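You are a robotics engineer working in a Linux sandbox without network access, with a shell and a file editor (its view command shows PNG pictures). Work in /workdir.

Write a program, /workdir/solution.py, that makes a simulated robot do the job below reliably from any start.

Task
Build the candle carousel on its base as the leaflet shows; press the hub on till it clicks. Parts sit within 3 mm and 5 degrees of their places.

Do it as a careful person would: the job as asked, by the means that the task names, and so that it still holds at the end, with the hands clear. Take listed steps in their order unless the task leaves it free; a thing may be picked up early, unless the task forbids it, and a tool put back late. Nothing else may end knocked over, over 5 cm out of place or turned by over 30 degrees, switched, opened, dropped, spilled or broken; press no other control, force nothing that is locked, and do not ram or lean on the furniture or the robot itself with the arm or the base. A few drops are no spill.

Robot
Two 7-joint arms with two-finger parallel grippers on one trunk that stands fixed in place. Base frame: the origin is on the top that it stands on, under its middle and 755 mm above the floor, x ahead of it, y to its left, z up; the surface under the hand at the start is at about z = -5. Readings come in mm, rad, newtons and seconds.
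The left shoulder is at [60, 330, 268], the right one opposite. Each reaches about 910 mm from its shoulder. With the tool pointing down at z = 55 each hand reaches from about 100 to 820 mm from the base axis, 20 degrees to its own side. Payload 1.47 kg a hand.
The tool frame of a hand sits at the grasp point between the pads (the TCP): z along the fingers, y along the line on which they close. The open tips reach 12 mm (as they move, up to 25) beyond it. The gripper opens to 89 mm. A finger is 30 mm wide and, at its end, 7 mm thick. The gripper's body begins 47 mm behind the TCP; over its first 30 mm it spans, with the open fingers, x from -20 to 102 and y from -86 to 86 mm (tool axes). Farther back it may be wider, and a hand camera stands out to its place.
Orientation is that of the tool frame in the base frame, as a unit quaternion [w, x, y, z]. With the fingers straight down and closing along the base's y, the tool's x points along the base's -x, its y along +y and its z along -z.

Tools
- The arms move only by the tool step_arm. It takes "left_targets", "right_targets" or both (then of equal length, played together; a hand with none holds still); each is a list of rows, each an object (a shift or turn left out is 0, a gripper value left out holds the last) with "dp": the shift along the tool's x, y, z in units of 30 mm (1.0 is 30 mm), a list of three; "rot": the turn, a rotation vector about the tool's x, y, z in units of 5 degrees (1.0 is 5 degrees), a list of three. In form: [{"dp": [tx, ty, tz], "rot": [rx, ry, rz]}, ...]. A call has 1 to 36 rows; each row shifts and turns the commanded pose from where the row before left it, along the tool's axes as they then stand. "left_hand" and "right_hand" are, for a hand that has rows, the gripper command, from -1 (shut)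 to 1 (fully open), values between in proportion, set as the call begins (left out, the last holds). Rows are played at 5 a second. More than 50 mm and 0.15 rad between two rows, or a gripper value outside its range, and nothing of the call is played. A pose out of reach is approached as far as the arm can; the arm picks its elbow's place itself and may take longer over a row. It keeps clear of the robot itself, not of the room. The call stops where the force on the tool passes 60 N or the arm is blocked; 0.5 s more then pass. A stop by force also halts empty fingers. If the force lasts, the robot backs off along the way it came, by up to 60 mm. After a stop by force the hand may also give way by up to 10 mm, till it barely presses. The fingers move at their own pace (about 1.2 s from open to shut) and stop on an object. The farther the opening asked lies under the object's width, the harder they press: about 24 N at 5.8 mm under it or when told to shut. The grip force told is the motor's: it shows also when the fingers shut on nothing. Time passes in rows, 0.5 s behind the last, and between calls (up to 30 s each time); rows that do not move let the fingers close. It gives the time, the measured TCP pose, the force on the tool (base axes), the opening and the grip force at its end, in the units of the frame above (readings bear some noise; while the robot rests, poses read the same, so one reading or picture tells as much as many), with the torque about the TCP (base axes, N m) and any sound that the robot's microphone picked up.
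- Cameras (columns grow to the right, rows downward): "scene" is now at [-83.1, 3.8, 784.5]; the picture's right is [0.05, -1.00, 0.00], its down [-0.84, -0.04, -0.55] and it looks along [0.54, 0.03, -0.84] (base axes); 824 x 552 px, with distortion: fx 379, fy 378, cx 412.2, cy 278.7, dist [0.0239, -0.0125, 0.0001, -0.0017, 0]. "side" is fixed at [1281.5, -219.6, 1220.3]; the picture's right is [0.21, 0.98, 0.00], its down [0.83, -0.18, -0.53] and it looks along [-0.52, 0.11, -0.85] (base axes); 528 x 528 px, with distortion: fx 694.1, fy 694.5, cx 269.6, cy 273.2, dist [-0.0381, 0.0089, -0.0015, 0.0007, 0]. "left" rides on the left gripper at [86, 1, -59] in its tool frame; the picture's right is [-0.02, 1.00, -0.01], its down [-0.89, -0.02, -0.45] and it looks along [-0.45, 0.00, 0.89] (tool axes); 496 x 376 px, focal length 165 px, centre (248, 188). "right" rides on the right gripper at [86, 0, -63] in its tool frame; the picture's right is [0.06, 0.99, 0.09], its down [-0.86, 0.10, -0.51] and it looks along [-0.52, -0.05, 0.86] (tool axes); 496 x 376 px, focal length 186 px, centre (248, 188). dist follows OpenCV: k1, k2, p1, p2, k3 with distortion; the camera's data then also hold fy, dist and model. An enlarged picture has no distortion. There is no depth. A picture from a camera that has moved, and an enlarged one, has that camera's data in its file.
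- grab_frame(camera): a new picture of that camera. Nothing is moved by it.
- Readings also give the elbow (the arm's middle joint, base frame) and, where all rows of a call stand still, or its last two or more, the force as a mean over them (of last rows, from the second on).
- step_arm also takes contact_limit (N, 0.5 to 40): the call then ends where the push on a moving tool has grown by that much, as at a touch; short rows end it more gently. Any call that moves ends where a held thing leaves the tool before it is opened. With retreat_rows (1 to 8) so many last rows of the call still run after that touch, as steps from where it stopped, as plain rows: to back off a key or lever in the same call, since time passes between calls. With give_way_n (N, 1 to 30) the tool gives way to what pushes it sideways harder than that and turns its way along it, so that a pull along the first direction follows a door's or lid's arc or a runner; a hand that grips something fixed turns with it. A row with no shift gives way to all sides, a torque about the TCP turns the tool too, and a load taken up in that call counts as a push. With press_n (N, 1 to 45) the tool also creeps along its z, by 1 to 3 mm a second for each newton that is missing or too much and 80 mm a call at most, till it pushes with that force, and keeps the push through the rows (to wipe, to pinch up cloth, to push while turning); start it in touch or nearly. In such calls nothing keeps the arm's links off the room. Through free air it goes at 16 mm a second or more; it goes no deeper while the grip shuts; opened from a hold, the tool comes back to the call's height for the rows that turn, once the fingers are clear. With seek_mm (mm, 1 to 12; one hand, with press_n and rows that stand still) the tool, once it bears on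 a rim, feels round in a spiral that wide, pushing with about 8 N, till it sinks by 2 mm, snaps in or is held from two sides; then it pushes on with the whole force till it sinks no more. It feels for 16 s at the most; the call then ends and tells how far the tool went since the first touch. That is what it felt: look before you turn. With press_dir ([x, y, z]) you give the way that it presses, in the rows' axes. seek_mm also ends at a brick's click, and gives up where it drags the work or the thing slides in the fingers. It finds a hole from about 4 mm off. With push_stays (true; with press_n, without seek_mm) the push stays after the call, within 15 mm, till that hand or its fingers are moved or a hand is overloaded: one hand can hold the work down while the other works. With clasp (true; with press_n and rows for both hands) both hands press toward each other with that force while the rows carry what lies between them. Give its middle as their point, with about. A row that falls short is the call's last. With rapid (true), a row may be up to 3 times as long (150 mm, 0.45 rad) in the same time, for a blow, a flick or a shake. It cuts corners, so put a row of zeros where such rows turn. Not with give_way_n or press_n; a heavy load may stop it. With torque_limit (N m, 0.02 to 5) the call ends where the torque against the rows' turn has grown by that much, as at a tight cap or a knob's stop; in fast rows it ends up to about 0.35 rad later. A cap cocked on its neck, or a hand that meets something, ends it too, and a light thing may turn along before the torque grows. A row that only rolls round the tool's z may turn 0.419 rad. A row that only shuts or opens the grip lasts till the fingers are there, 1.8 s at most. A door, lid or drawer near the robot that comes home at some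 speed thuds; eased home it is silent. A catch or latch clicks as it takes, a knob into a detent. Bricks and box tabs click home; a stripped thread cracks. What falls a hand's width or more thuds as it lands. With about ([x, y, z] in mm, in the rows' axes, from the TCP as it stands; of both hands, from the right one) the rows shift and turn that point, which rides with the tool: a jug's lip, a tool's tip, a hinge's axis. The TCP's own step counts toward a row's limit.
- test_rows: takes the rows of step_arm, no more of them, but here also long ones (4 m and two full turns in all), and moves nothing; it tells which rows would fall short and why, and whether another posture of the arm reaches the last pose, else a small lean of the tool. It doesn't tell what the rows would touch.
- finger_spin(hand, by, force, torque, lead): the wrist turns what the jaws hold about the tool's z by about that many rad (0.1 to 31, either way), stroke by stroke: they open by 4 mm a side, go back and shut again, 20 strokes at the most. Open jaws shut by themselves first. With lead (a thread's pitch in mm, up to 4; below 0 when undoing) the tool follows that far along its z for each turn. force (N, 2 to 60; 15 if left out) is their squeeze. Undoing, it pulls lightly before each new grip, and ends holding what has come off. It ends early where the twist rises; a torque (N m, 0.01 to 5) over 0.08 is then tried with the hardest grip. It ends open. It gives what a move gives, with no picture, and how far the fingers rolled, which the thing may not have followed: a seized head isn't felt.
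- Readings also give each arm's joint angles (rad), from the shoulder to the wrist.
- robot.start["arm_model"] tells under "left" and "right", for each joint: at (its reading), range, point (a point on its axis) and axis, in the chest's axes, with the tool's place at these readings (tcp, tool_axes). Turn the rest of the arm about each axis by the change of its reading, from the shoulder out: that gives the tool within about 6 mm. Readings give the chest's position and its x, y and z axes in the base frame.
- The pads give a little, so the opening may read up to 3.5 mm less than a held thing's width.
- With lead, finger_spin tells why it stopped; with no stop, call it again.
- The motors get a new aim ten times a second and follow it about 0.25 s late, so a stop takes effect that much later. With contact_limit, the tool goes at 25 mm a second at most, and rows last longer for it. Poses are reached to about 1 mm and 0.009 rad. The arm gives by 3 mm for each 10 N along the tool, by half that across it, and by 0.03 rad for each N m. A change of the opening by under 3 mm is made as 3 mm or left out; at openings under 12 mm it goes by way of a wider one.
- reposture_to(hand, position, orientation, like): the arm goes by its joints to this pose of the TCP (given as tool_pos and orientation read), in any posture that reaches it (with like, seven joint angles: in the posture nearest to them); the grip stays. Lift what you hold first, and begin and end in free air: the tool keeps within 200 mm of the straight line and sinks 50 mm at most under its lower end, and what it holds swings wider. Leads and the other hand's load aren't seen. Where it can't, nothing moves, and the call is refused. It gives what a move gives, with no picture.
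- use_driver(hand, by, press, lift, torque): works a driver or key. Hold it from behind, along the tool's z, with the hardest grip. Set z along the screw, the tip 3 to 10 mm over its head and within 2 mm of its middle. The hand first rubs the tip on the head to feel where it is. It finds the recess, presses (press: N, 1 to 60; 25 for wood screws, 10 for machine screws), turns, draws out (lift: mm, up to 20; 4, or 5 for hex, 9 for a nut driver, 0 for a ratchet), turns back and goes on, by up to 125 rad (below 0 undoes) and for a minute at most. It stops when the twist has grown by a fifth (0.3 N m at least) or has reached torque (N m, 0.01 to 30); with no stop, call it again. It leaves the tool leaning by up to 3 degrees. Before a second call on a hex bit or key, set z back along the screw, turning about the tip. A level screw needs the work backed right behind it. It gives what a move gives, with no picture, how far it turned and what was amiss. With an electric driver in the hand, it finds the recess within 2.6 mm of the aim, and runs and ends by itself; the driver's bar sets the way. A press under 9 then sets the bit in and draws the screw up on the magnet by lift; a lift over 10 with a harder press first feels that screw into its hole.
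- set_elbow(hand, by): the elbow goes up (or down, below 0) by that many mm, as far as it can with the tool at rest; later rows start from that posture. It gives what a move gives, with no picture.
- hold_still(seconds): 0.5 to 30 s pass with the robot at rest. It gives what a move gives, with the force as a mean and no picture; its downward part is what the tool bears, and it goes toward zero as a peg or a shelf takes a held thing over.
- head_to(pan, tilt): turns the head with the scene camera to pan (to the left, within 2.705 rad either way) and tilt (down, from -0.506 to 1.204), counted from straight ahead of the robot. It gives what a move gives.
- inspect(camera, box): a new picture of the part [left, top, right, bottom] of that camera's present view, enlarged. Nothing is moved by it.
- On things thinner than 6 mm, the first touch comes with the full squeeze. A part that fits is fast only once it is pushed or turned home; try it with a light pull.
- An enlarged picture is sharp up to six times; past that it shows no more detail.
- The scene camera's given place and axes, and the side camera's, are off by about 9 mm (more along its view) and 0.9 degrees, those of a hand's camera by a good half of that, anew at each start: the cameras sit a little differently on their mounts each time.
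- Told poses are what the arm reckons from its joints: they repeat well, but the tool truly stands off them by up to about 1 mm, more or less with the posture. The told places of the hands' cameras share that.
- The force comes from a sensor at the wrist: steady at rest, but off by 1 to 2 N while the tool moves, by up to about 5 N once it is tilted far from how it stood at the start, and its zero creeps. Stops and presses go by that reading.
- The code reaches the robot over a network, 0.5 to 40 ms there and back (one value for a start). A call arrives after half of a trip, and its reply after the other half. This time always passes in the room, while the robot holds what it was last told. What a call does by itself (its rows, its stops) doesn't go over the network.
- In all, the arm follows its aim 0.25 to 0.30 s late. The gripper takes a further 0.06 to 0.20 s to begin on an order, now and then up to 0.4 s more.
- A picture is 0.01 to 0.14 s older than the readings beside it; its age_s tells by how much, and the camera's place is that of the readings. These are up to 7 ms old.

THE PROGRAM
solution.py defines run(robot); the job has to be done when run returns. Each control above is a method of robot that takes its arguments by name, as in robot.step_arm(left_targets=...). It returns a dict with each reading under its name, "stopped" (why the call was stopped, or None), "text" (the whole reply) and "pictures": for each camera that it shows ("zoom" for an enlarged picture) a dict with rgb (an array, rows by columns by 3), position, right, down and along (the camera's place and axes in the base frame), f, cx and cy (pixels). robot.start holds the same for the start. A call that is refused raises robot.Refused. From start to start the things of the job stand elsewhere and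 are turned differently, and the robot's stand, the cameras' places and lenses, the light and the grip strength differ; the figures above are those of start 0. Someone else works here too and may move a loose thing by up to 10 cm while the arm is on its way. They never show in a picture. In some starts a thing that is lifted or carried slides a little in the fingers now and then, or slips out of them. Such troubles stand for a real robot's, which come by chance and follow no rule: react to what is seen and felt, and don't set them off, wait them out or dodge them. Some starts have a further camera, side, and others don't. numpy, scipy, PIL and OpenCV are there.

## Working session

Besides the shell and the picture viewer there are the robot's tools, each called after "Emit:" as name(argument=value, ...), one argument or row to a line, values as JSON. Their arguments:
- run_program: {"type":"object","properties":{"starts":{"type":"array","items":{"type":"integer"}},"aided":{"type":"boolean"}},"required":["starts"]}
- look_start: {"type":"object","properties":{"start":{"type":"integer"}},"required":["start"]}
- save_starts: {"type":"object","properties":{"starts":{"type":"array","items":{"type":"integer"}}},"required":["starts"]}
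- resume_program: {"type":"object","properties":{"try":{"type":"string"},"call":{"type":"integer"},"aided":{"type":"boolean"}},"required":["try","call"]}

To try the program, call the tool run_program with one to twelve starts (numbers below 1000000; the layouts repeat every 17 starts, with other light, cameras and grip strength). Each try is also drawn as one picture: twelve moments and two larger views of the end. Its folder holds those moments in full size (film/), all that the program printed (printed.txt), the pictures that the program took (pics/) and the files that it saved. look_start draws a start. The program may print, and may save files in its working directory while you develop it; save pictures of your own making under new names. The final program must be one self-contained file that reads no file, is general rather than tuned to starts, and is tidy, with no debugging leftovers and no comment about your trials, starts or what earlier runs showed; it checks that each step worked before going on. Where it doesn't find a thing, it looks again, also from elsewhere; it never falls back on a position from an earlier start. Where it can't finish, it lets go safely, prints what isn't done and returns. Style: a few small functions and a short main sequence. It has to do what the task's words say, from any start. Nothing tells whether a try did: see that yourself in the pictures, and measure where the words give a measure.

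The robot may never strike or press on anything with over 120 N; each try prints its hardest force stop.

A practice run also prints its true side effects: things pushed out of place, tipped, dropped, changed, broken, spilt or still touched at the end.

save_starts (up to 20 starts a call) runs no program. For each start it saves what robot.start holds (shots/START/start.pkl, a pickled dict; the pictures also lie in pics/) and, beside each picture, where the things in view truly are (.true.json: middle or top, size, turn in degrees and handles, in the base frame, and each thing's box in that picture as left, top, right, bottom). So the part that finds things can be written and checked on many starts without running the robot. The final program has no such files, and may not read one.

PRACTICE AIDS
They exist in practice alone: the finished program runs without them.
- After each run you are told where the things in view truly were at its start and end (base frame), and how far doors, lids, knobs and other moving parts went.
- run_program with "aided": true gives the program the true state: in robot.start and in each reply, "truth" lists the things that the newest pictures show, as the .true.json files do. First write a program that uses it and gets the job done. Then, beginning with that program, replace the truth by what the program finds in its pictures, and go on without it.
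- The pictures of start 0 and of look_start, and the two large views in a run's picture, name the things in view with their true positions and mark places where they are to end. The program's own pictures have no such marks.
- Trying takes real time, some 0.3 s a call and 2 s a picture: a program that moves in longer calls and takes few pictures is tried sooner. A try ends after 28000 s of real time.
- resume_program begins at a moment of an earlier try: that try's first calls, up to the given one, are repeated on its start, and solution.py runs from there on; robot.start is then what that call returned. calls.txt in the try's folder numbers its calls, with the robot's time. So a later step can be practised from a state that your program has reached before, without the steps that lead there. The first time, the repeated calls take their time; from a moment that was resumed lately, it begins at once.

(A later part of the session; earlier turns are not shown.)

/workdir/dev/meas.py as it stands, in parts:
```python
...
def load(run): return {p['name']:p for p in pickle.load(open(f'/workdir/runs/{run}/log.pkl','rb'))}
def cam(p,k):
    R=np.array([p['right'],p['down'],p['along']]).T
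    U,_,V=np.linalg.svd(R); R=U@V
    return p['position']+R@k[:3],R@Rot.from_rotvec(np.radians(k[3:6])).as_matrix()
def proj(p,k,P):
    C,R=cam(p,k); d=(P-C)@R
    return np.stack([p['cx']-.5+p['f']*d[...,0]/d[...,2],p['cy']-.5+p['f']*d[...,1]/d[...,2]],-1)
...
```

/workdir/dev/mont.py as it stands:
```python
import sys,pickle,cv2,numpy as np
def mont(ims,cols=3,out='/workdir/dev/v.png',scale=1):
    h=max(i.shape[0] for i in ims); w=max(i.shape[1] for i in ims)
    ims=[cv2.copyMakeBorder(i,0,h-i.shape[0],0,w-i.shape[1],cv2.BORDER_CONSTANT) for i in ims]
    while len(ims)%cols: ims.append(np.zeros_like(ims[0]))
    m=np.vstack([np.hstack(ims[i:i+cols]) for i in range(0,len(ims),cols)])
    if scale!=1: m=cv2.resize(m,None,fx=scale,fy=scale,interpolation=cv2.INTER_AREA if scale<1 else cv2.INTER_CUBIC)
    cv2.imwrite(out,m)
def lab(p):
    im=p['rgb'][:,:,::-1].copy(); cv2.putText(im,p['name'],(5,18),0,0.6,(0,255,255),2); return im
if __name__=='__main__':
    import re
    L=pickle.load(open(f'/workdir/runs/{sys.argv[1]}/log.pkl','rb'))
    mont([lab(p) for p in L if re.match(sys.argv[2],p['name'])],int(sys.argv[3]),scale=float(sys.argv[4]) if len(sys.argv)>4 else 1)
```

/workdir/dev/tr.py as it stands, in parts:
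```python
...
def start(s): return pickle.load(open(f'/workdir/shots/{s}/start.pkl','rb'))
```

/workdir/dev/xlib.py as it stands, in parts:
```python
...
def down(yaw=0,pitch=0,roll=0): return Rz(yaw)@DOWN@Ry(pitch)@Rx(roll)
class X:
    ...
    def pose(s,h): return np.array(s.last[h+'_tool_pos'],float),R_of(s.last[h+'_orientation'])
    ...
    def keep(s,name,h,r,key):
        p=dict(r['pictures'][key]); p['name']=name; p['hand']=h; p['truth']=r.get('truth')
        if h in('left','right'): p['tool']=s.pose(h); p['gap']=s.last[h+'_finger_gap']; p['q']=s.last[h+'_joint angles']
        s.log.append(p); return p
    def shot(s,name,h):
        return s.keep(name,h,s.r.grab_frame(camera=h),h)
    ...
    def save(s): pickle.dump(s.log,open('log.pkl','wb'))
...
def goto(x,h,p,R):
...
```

View /workdir/dev/v.png

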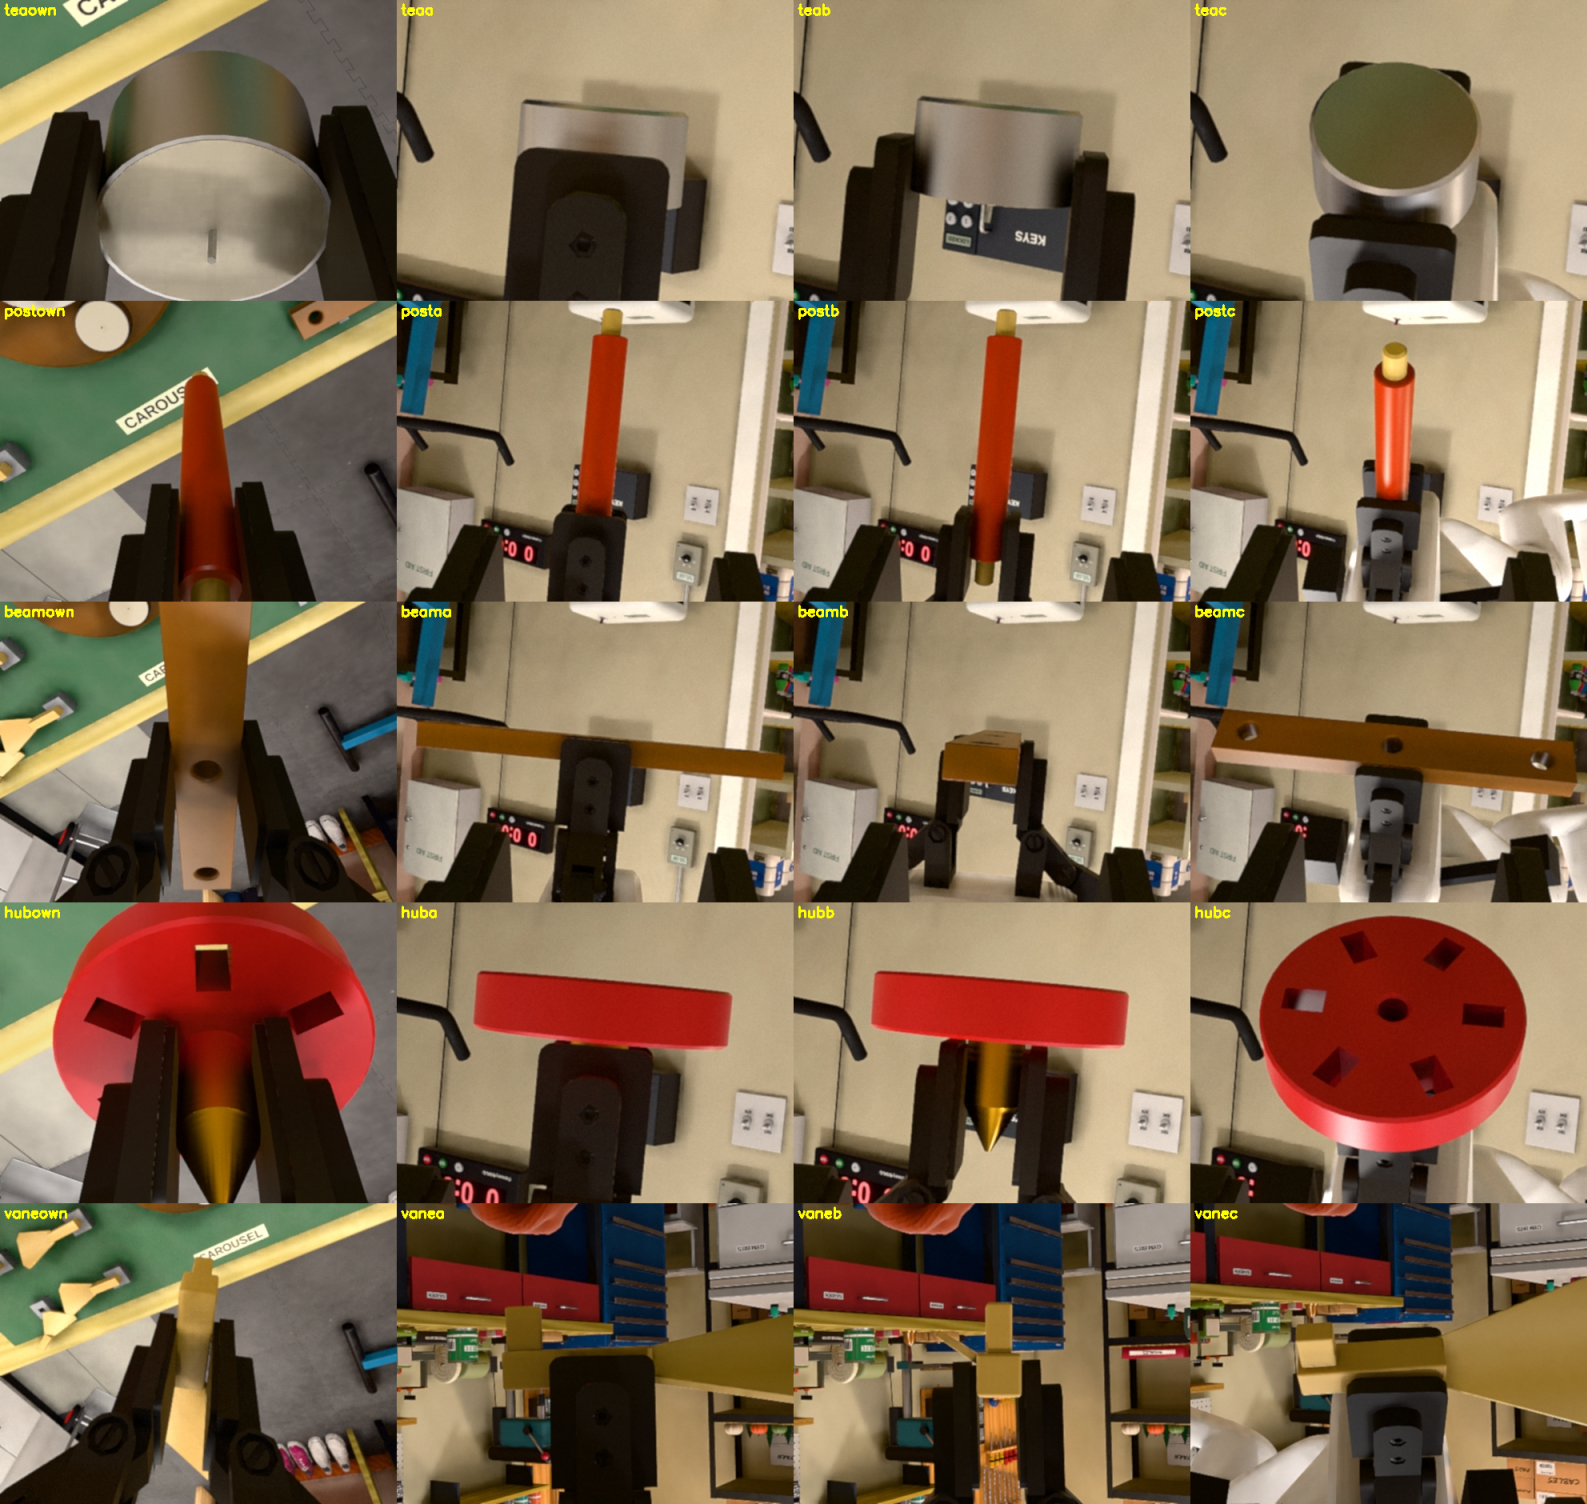

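```bash
cd /workdir/dev; cat m7.py; cat m6.py; python3 -c "
import pickle
s=pickle.load(open('../shots/0/start.pkl','rb'))
print(s['text'][:3000]); print(s['arm_model']); print({k:v for k,v in s['pictures']['scene'].items() if k!='rgb'}); print({k:v for k,v in s['pictures']['left'].items() if k!='rgb'})"
```

```text
from meas import *
B=load('006_start0'); C=load('007_start0')
kr=np.load('kright0b.npy')
def vane(d):
    x0,x1,w,h,xa,ya,xb,yb,xc,yc,th,zc,ang,pl=d
    out=np.array([[xa,ya],[xb,yb],[xc,yc]]); out=np.vstack([out,out*[1,-1]])
    bl=np.vstack([np.c_[out,np.full(6,s*th/2)] for s in(1,-1)])@Rot.from_euler('x',ang,degrees=True).as_matrix().T+[0,0,zc]
    return [(box(x0,x1,-w,w,0,h),'w'),(bl,'w'),(box(-5.3,5.3,-3.3,3.3,-pl,0),'w')]
V=[p for n,p in C.items() if n.startswith('vane')]+[p for n,p in B.items() if n.startswith('vane')]
print([p['name'] for p in V])
def model(x,p):
    pc=place(vane(x[6:]),x[:3],x[3:6]); return kr,pc+place([(box(-13,13,-13,13,-16,-1),'occ')],x[:3],(0,0,x[5]))
def model(x,p): return kr,place(vane(x[6:])[:2],x[:3],x[3:6])
# first guess from the top view
p=C['vane0']
for uv in ((473,200),(272,183),(88,73),(50,97),(15,220),(40,257)): pass

x0=[575.8,-371.3,24,0.1,3.4,-59.4,-7,39.6,5.75,11.6,38,6.5,94,24,100,18,3,6.9,32.5,14]
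x=fit2(model,x0,V,[3,3,3,1,3,3,.01,1,1,1,.01]+[1]*8+[.01],Ls=(6,4,3,3,2,2)); print(x[:6],'x0,x1,w,h,xa,ya,xb,yb,xc,yc,th,zc,ang,pl',x[6:])
mont([show(model,x,p) for p in V[:6]],3)
from meas import *
B=load('006_start0'); D=load('008_start0'); C=load('007_start0')
kl=np.load('kleft0b.npy'); kr=np.load('kright0b.npy')
import sys
def big(p,sc,box): 
    x0,y0,x1,y1=box; return cv2.resize(p['rgb'][y0:y1,x0:x1,::-1],None,fx=sc,fy=sc,interpolation=cv2.INTER_CUBIC)
def axisview(p,k,o,a,r=20,h=80,s=9):
    Cc,_=cam(p,k); a=np.array(a,float); w=np.cross(a,o-Cc); w/=np.linalg.norm(w)
    U,Z=np.meshgrid(np.arange(-r,r,1/s),np.arange(h-4,-4,-1/s)); uv=proj(p,k,o+U[...,None]*w+Z[...,None]*a).astype(np.float32)
    im=cv2.remap(p['rgb'][:,:,::-1],uv[...,0],uv[...,1],cv2.INTER_CUBIC); im=(255*(im/255.)**.7).astype(np.uint8)
    for z in range(0,h-4,5):
        y=int((h-4-z)*s); cv2.line(im,(0,y),(12,y),(0,255,255),1); cv2.putText(im,str(z),(14,y+4),0,.4,(0,255,255)); 
        for q in range(-15,16,5): cv2.circle(im,(int((q+r)*s),y),1,(255,255,0),-1)
    return im
mont([axisview(B['snow0'],kl,np.array([351.3,118,12]),[0,0,1]),axisview(B['fir0'],kl,np.array([386.3,57,12]),[0,0,1]),big(D['snowb'],2,(150,90,340,376)),big(D['snowown'],2,(160,90,360,376))],4)
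t: 0.0
left_tool_pos: [433.9, 162.9, 296.2]
left_orientation: [0.0, -0.002, 1.0, 0.0]
left_force: [0.0, 0.0, 0.0]
left_moment: [0.0, 0.0, 0.0]
left_finger_gap: 88.8
left_grasp_force: 0.1
left_joint angles: [0.853, -0.255, -0.386, 2.089, -0.099, 1.29, -2.632]
left_elbow: [57.1, 362.8, 564.0]
right_tool_pos: [424.6, -184.8, 263.7]
right_orientation: [0.0, 0.0, 1.0, 0.0]
right_force: [0.0, 0.0, 0.0]
right_moment: [0.0, 0.0, 0.0]
right_finger_gap: 88.8
right_grasp_force: 0.1
right_joint angles: [1.155, -0.372, -0.682, 2.218, -0.246, 1.227, -2.548]
right_elbow: [62.9, -406.1, 556.0]
chest position: [-0.2, -0.0, 268.1]
chest axes: [[1.0, 0.0004, 0.0], [-0.0004, 1.0, 0.0], [0.0, 0.0, 1.0]]
head pan, tilt: [0.051, 0.995]
{'left': {'at': [0.85399, -0.25464, -0.38502, 2.08933, -0.09896, 1.28997, -2.63161], 'range': [[-3.05433, 3.05433], [-2.02458, 2.05949], [-3.05433, 3.05433], [-0.05236, 3.15905], [-3.05433, 3.05433], [-1.65806, 3.10669], [-3.05433, 3.05433]], 'point': [[60.0, 330.0, 0.0], [60.0, 330.0, 0.0], [11.5, 385.7, 283.6], [57.3, 363.1, 295.8], [367.3, 199.4, 275.1], [367.3, 199.4, 275.1], [433.8, 162.5, 178.2]], 'axis': [[0.0, 0.0, -1.0], [0.7539, 0.657, 0.0], [0.1655, -0.1899, -0.9677], [0.4599, 0.8829, -0.0946], [-0.8398, 0.4671, 0.2768], [0.4862, 0.8739, 0.0004], [-0.0005, -0.0002, 1.0]], 'slides': [False, False, False, False, False, False, False], 'tcp': [433.8, 162.5, 28.4], 'tool_axes': [[-1.0, -0.0023, -0.0005], [-0.0023, 1.0, 0.0002], [0.0005, 0.0002, -1.0]]}, 'right': {'at': [1.15576, -0.37088, -0.68155, 2.21901, -0.24539, 1.22644, -2.5487], 'range': [[-3.05433, 3.05433], [-2.02458, 2.05949], [-3.05433, 3.05433], [-0.05236, 3.15905], [-3.05433, 3.05433], [-1.65806, 3.10669], [-3.05433, 3.05433]], 'point': [[60.0, -330.0, 0.0], [60.0, -330.0, 0.0], [17.2, -427.2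, 273.1], [62.8, -405.7, 287.9], [361.7, -227.1, 242.7], [361.7, -227.1, 242.7], [424.6, -184.6, 145.7]], 'axis': [[0.0, 0.0, 1.0], [-0.9151, 0.4032, 0.0], [-0.1461, -0.3317, 0.932], [-0.4739, 0.8504, 0.2283], [0.7804, 0.5258, -0.3384], [-0.5588, 0.8293, -0.0002], [-0.0006, -0.0007, -1.0]], 'slides': [False, False, False, False, False, False, False], 'tcp': [424.5, -184.8, -4.1], 'tool_axes': [[-1.0, -0.0001, 0.0006], [-0.0001, 1.0, -0.0007], [-0.0006, -0.0007, -1.0]]}}
{'position': array([-83.1,   3.8, 784.5]), 'right': array([ 0.0508, -0.9987,  0.    ]), 'down': array([-0.8373, -0.0426, -0.5451]), 'along': array([ 0.5444,  0.0277, -0.8384]), 'f': 379.0, 'cx': 412.2, 'cy': 278.7, 'fy': 378.0, 'dist': array([ 0.0239, -0.0125,  0.0001, -0.0017,  0.    ]), 'model': 'radial', 'age_s': 0.038}
{'position': array([348.2, 163.1, 354.5]), 'right': array([0.0166, 0.9998, 0.0058]), 'down': array([ 0.8943, -0.0175,  0.4471]), 'along': array([ 0.4471, -0.0022, -0.8944]), 'f': 164.6, 'cx': 248.0, 'cy': 188.0, 'age_s': 0.043}
```

```bash
cd /workdir/dev; cat > m8.py <<'E'
from meas import *
D=load('013_start0'); S=load('008_start0'); F=load('009_start0')
kl=np.load('kleft0b.npy'); kr=np.load('kright0b.npy')
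print(list(S),list(F))
def planeview(p,k,o,w,a,x0,x1,z0,z1,s=9):
    U,Z=np.meshgrid(np.arange(x0,x1,1/s),np.arange(z1,z0,-1/s)); uv=proj(p,k,o+U[...,None]*w+Z[...,None]*a).astype(np.float32)
    im=cv2.remap(p['rgb'][:,:,::-1],uv[...,0],uv[...,1],cv2.INTER_CUBIC); im=(255*(im/255.)**.7).astype(np.uint8)
    for z in range(int(np.ceil(z0/5))*5,z1,5):
        y=int((z1-z)*s); cv2.putText(im,str(z),(2,y+4),0,.4,(0,255,255)); 
        for q in range(int(np.ceil(x0/5))*5,x1,5): cv2.circle(im,(int((q-x0)*s),y),1,(255,255,0),-1)
    for q in range(int(np.ceil(x0/10))*10,x1,10): cv2.putText(im,str(q),(int((q-x0)*s)-8,12),0,.4,(0,255,255))
    return im
ims=[]
for n,x0,x1,z0,z1 in (('vanea',-45,35,-50,0),('vaneb',-25,25,-50,0)):
    p=D[n]; o,R=p['other']; C,_=cam(p,kl); w=np.cross([0,0,1],o-C); w/=np.linalg.norm(w)
    if n=='vaneb': o=o+R@[24,0,0]
    ims.append(planeview(p,kl,o,w,np.array([0,0,1.]),x0,x1,z0,z1,10))
for n,x0,x1,z0,z1 in (('teab',-30,30,-45,0),('postb',-20,20,-130,-80)):
    p=D[n]; o,R=p['other']; C,_=cam(p,kr); w=np.cross([0,0,1],o-C); w/=np.linalg.norm(w)
    ims.append(planeview(p,kr,o,w,np.array([0,0,1.]),x0,x1,z0,z1,10))
mont(ims,2)
E
python3 m8.py
```

```text
['turnown', 'turna', 'turnb', 'turnc', 'snowown', 'snowa', 'snowb', 'snowc'] ['tt', 'firown', 'fira', 'firb', 'firc']
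```

View /workdir/dev/v.png

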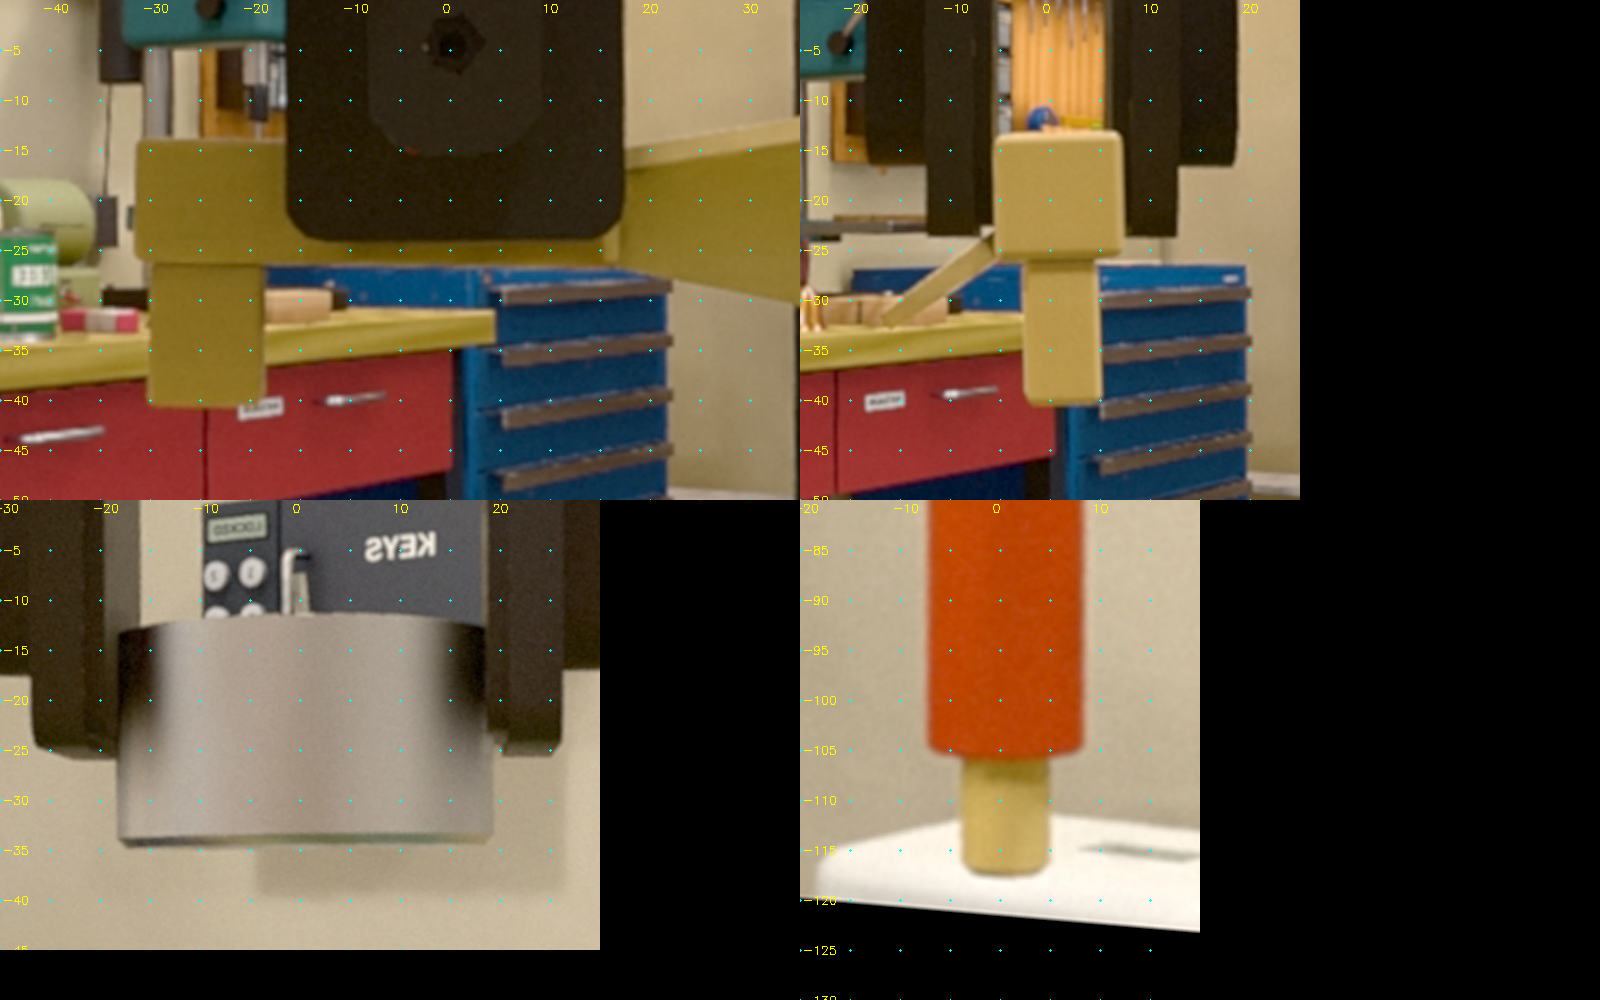

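```bash
cd /workdir/dev; cat > m9.py <<'E'
exec(open('m8.py').read().split('ims=[]')[0])
ims=[]
for p,x0,x1,z0,z1 in ((S['snowb'],-20,20,-60,25),(S['snowa'],-20,20,-60,25),(F['firb'],-20,20,-60,25),(F['fira'],-20,20,-60,25)):
    o,R=p['other']; C,_=cam(p,kr); w=np.cross([0,0,1],o-C); w/=np.linalg.norm(w); print(o-C)
    ims.append(planeview(p,kr,o,w,np.array([0,0,1.]),x0,x1,z0,z1,10))
mont(ims,4)
E
python3 m9.py
```

```text
['turnown', 'turna', 'turnb', 'turnc', 'snowown', 'snowa', 'snowb', 'snowc'] ['tt', 'firown', 'fira', 'firb', 'firc']
[ 14.69 252.95  39.26]
[ 14.89 252.55  39.56]
[ 14.98 252.45  39.26]
[ 15.18 252.85  39.86]
```

View /workdir/dev/v.png

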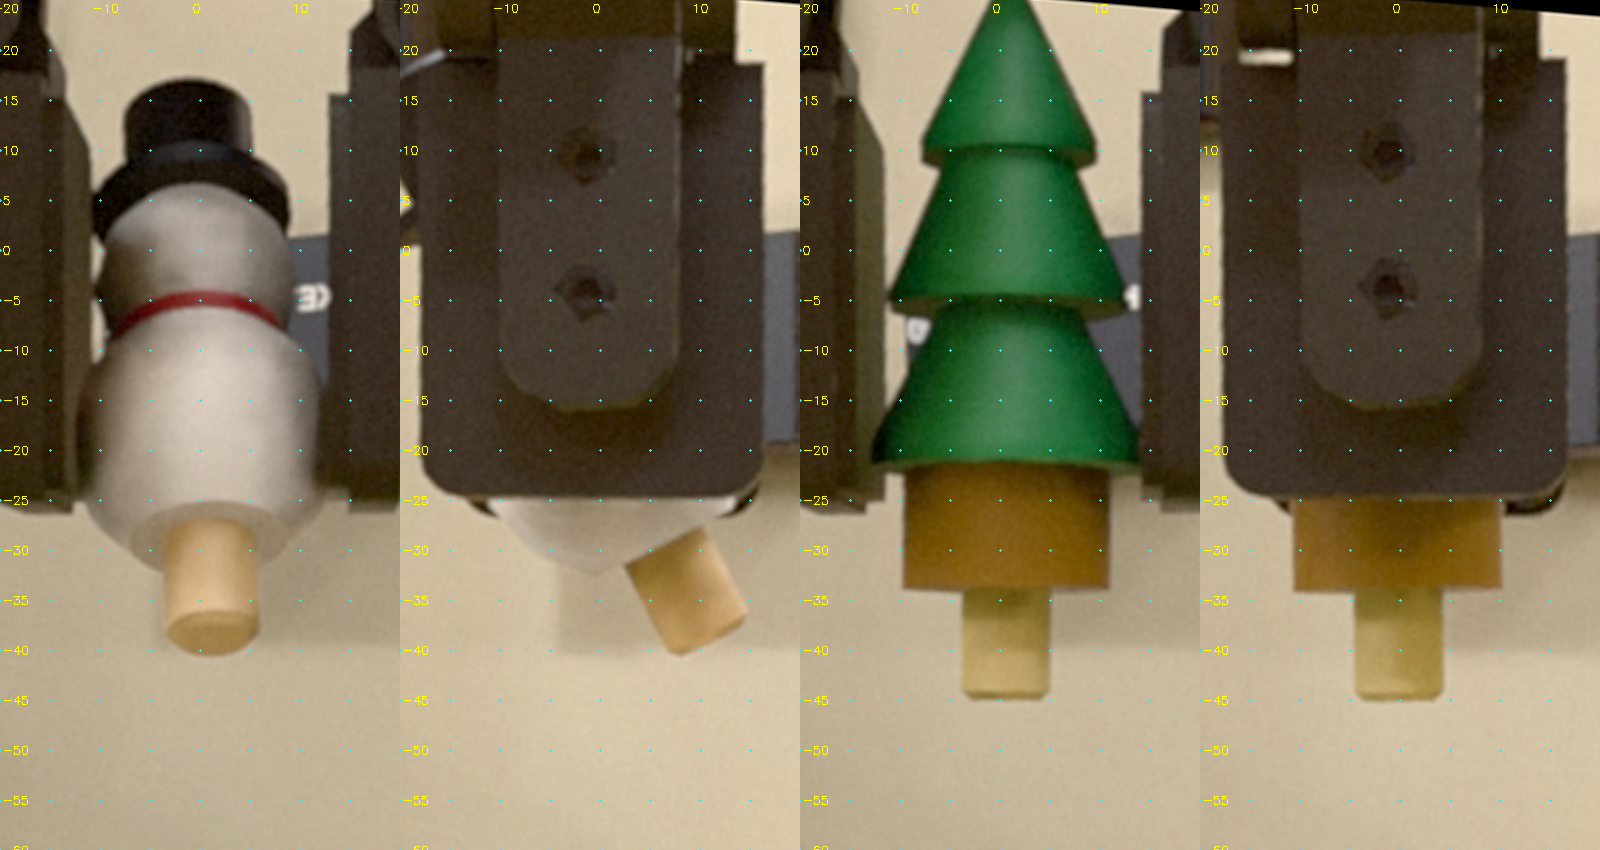

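```bash
cd /workdir
python3 - <<'E'
import json,glob
names=set()
for s in range(17):
    out={}
    for f in glob.glob(f'/workdir/shots/{s}/pics/*.true.json'):
        for t in json.load(open(f))['things']:
            if not any(k in t['name'] for k in ('carousel ','tealight','vane hub')): out[t['name']]=(t['centre'],t['size'],t['yaw'],t['tilt'])
    print(s,out)
E
cat > dev/e8.py <<'E'
def run(robot):
    x=X(robot)
    rows={h:x.rows(h,[*x.pose(h)[0][:2],420],x.pose(h)[1],200) for h in('left','right')}
    for h in rows:
        rows[h]=[{'dp':[v/4 for v in rows[h][0]['dp']]}]*4
    x.last=robot.step_arm(left_targets=rows['left'],right_targets=rows['right'])
    goto(x,'left',[170,620,350],down(140)); goto(x,'right',[170,-620,350],down(-140))
    x.last=robot.head_to(pan=-0.15,tilt=1.0); x.last=robot.hold_still(seconds=.5)
    x.shot('full','scene')
    for i,u in enumerate((170,430)):
        for j,v in enumerate((110,280)):
            x.keep(f'tile{i}{j}','scene',robot.inspect(camera='scene',box=[u,v,u+275,v+184]),'zoom')
    x.save()
E
cat dev/xlib.py dev/e8.py > solution.py
```

```text
0 {}
1 {}
2 {}
3 {}
4 {}
5 {}
6 {}
7 {}
8 {}
9 {}
10 {}
11 {}
12 {}
13 {}
14 {}
15 {}
16 {}
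```

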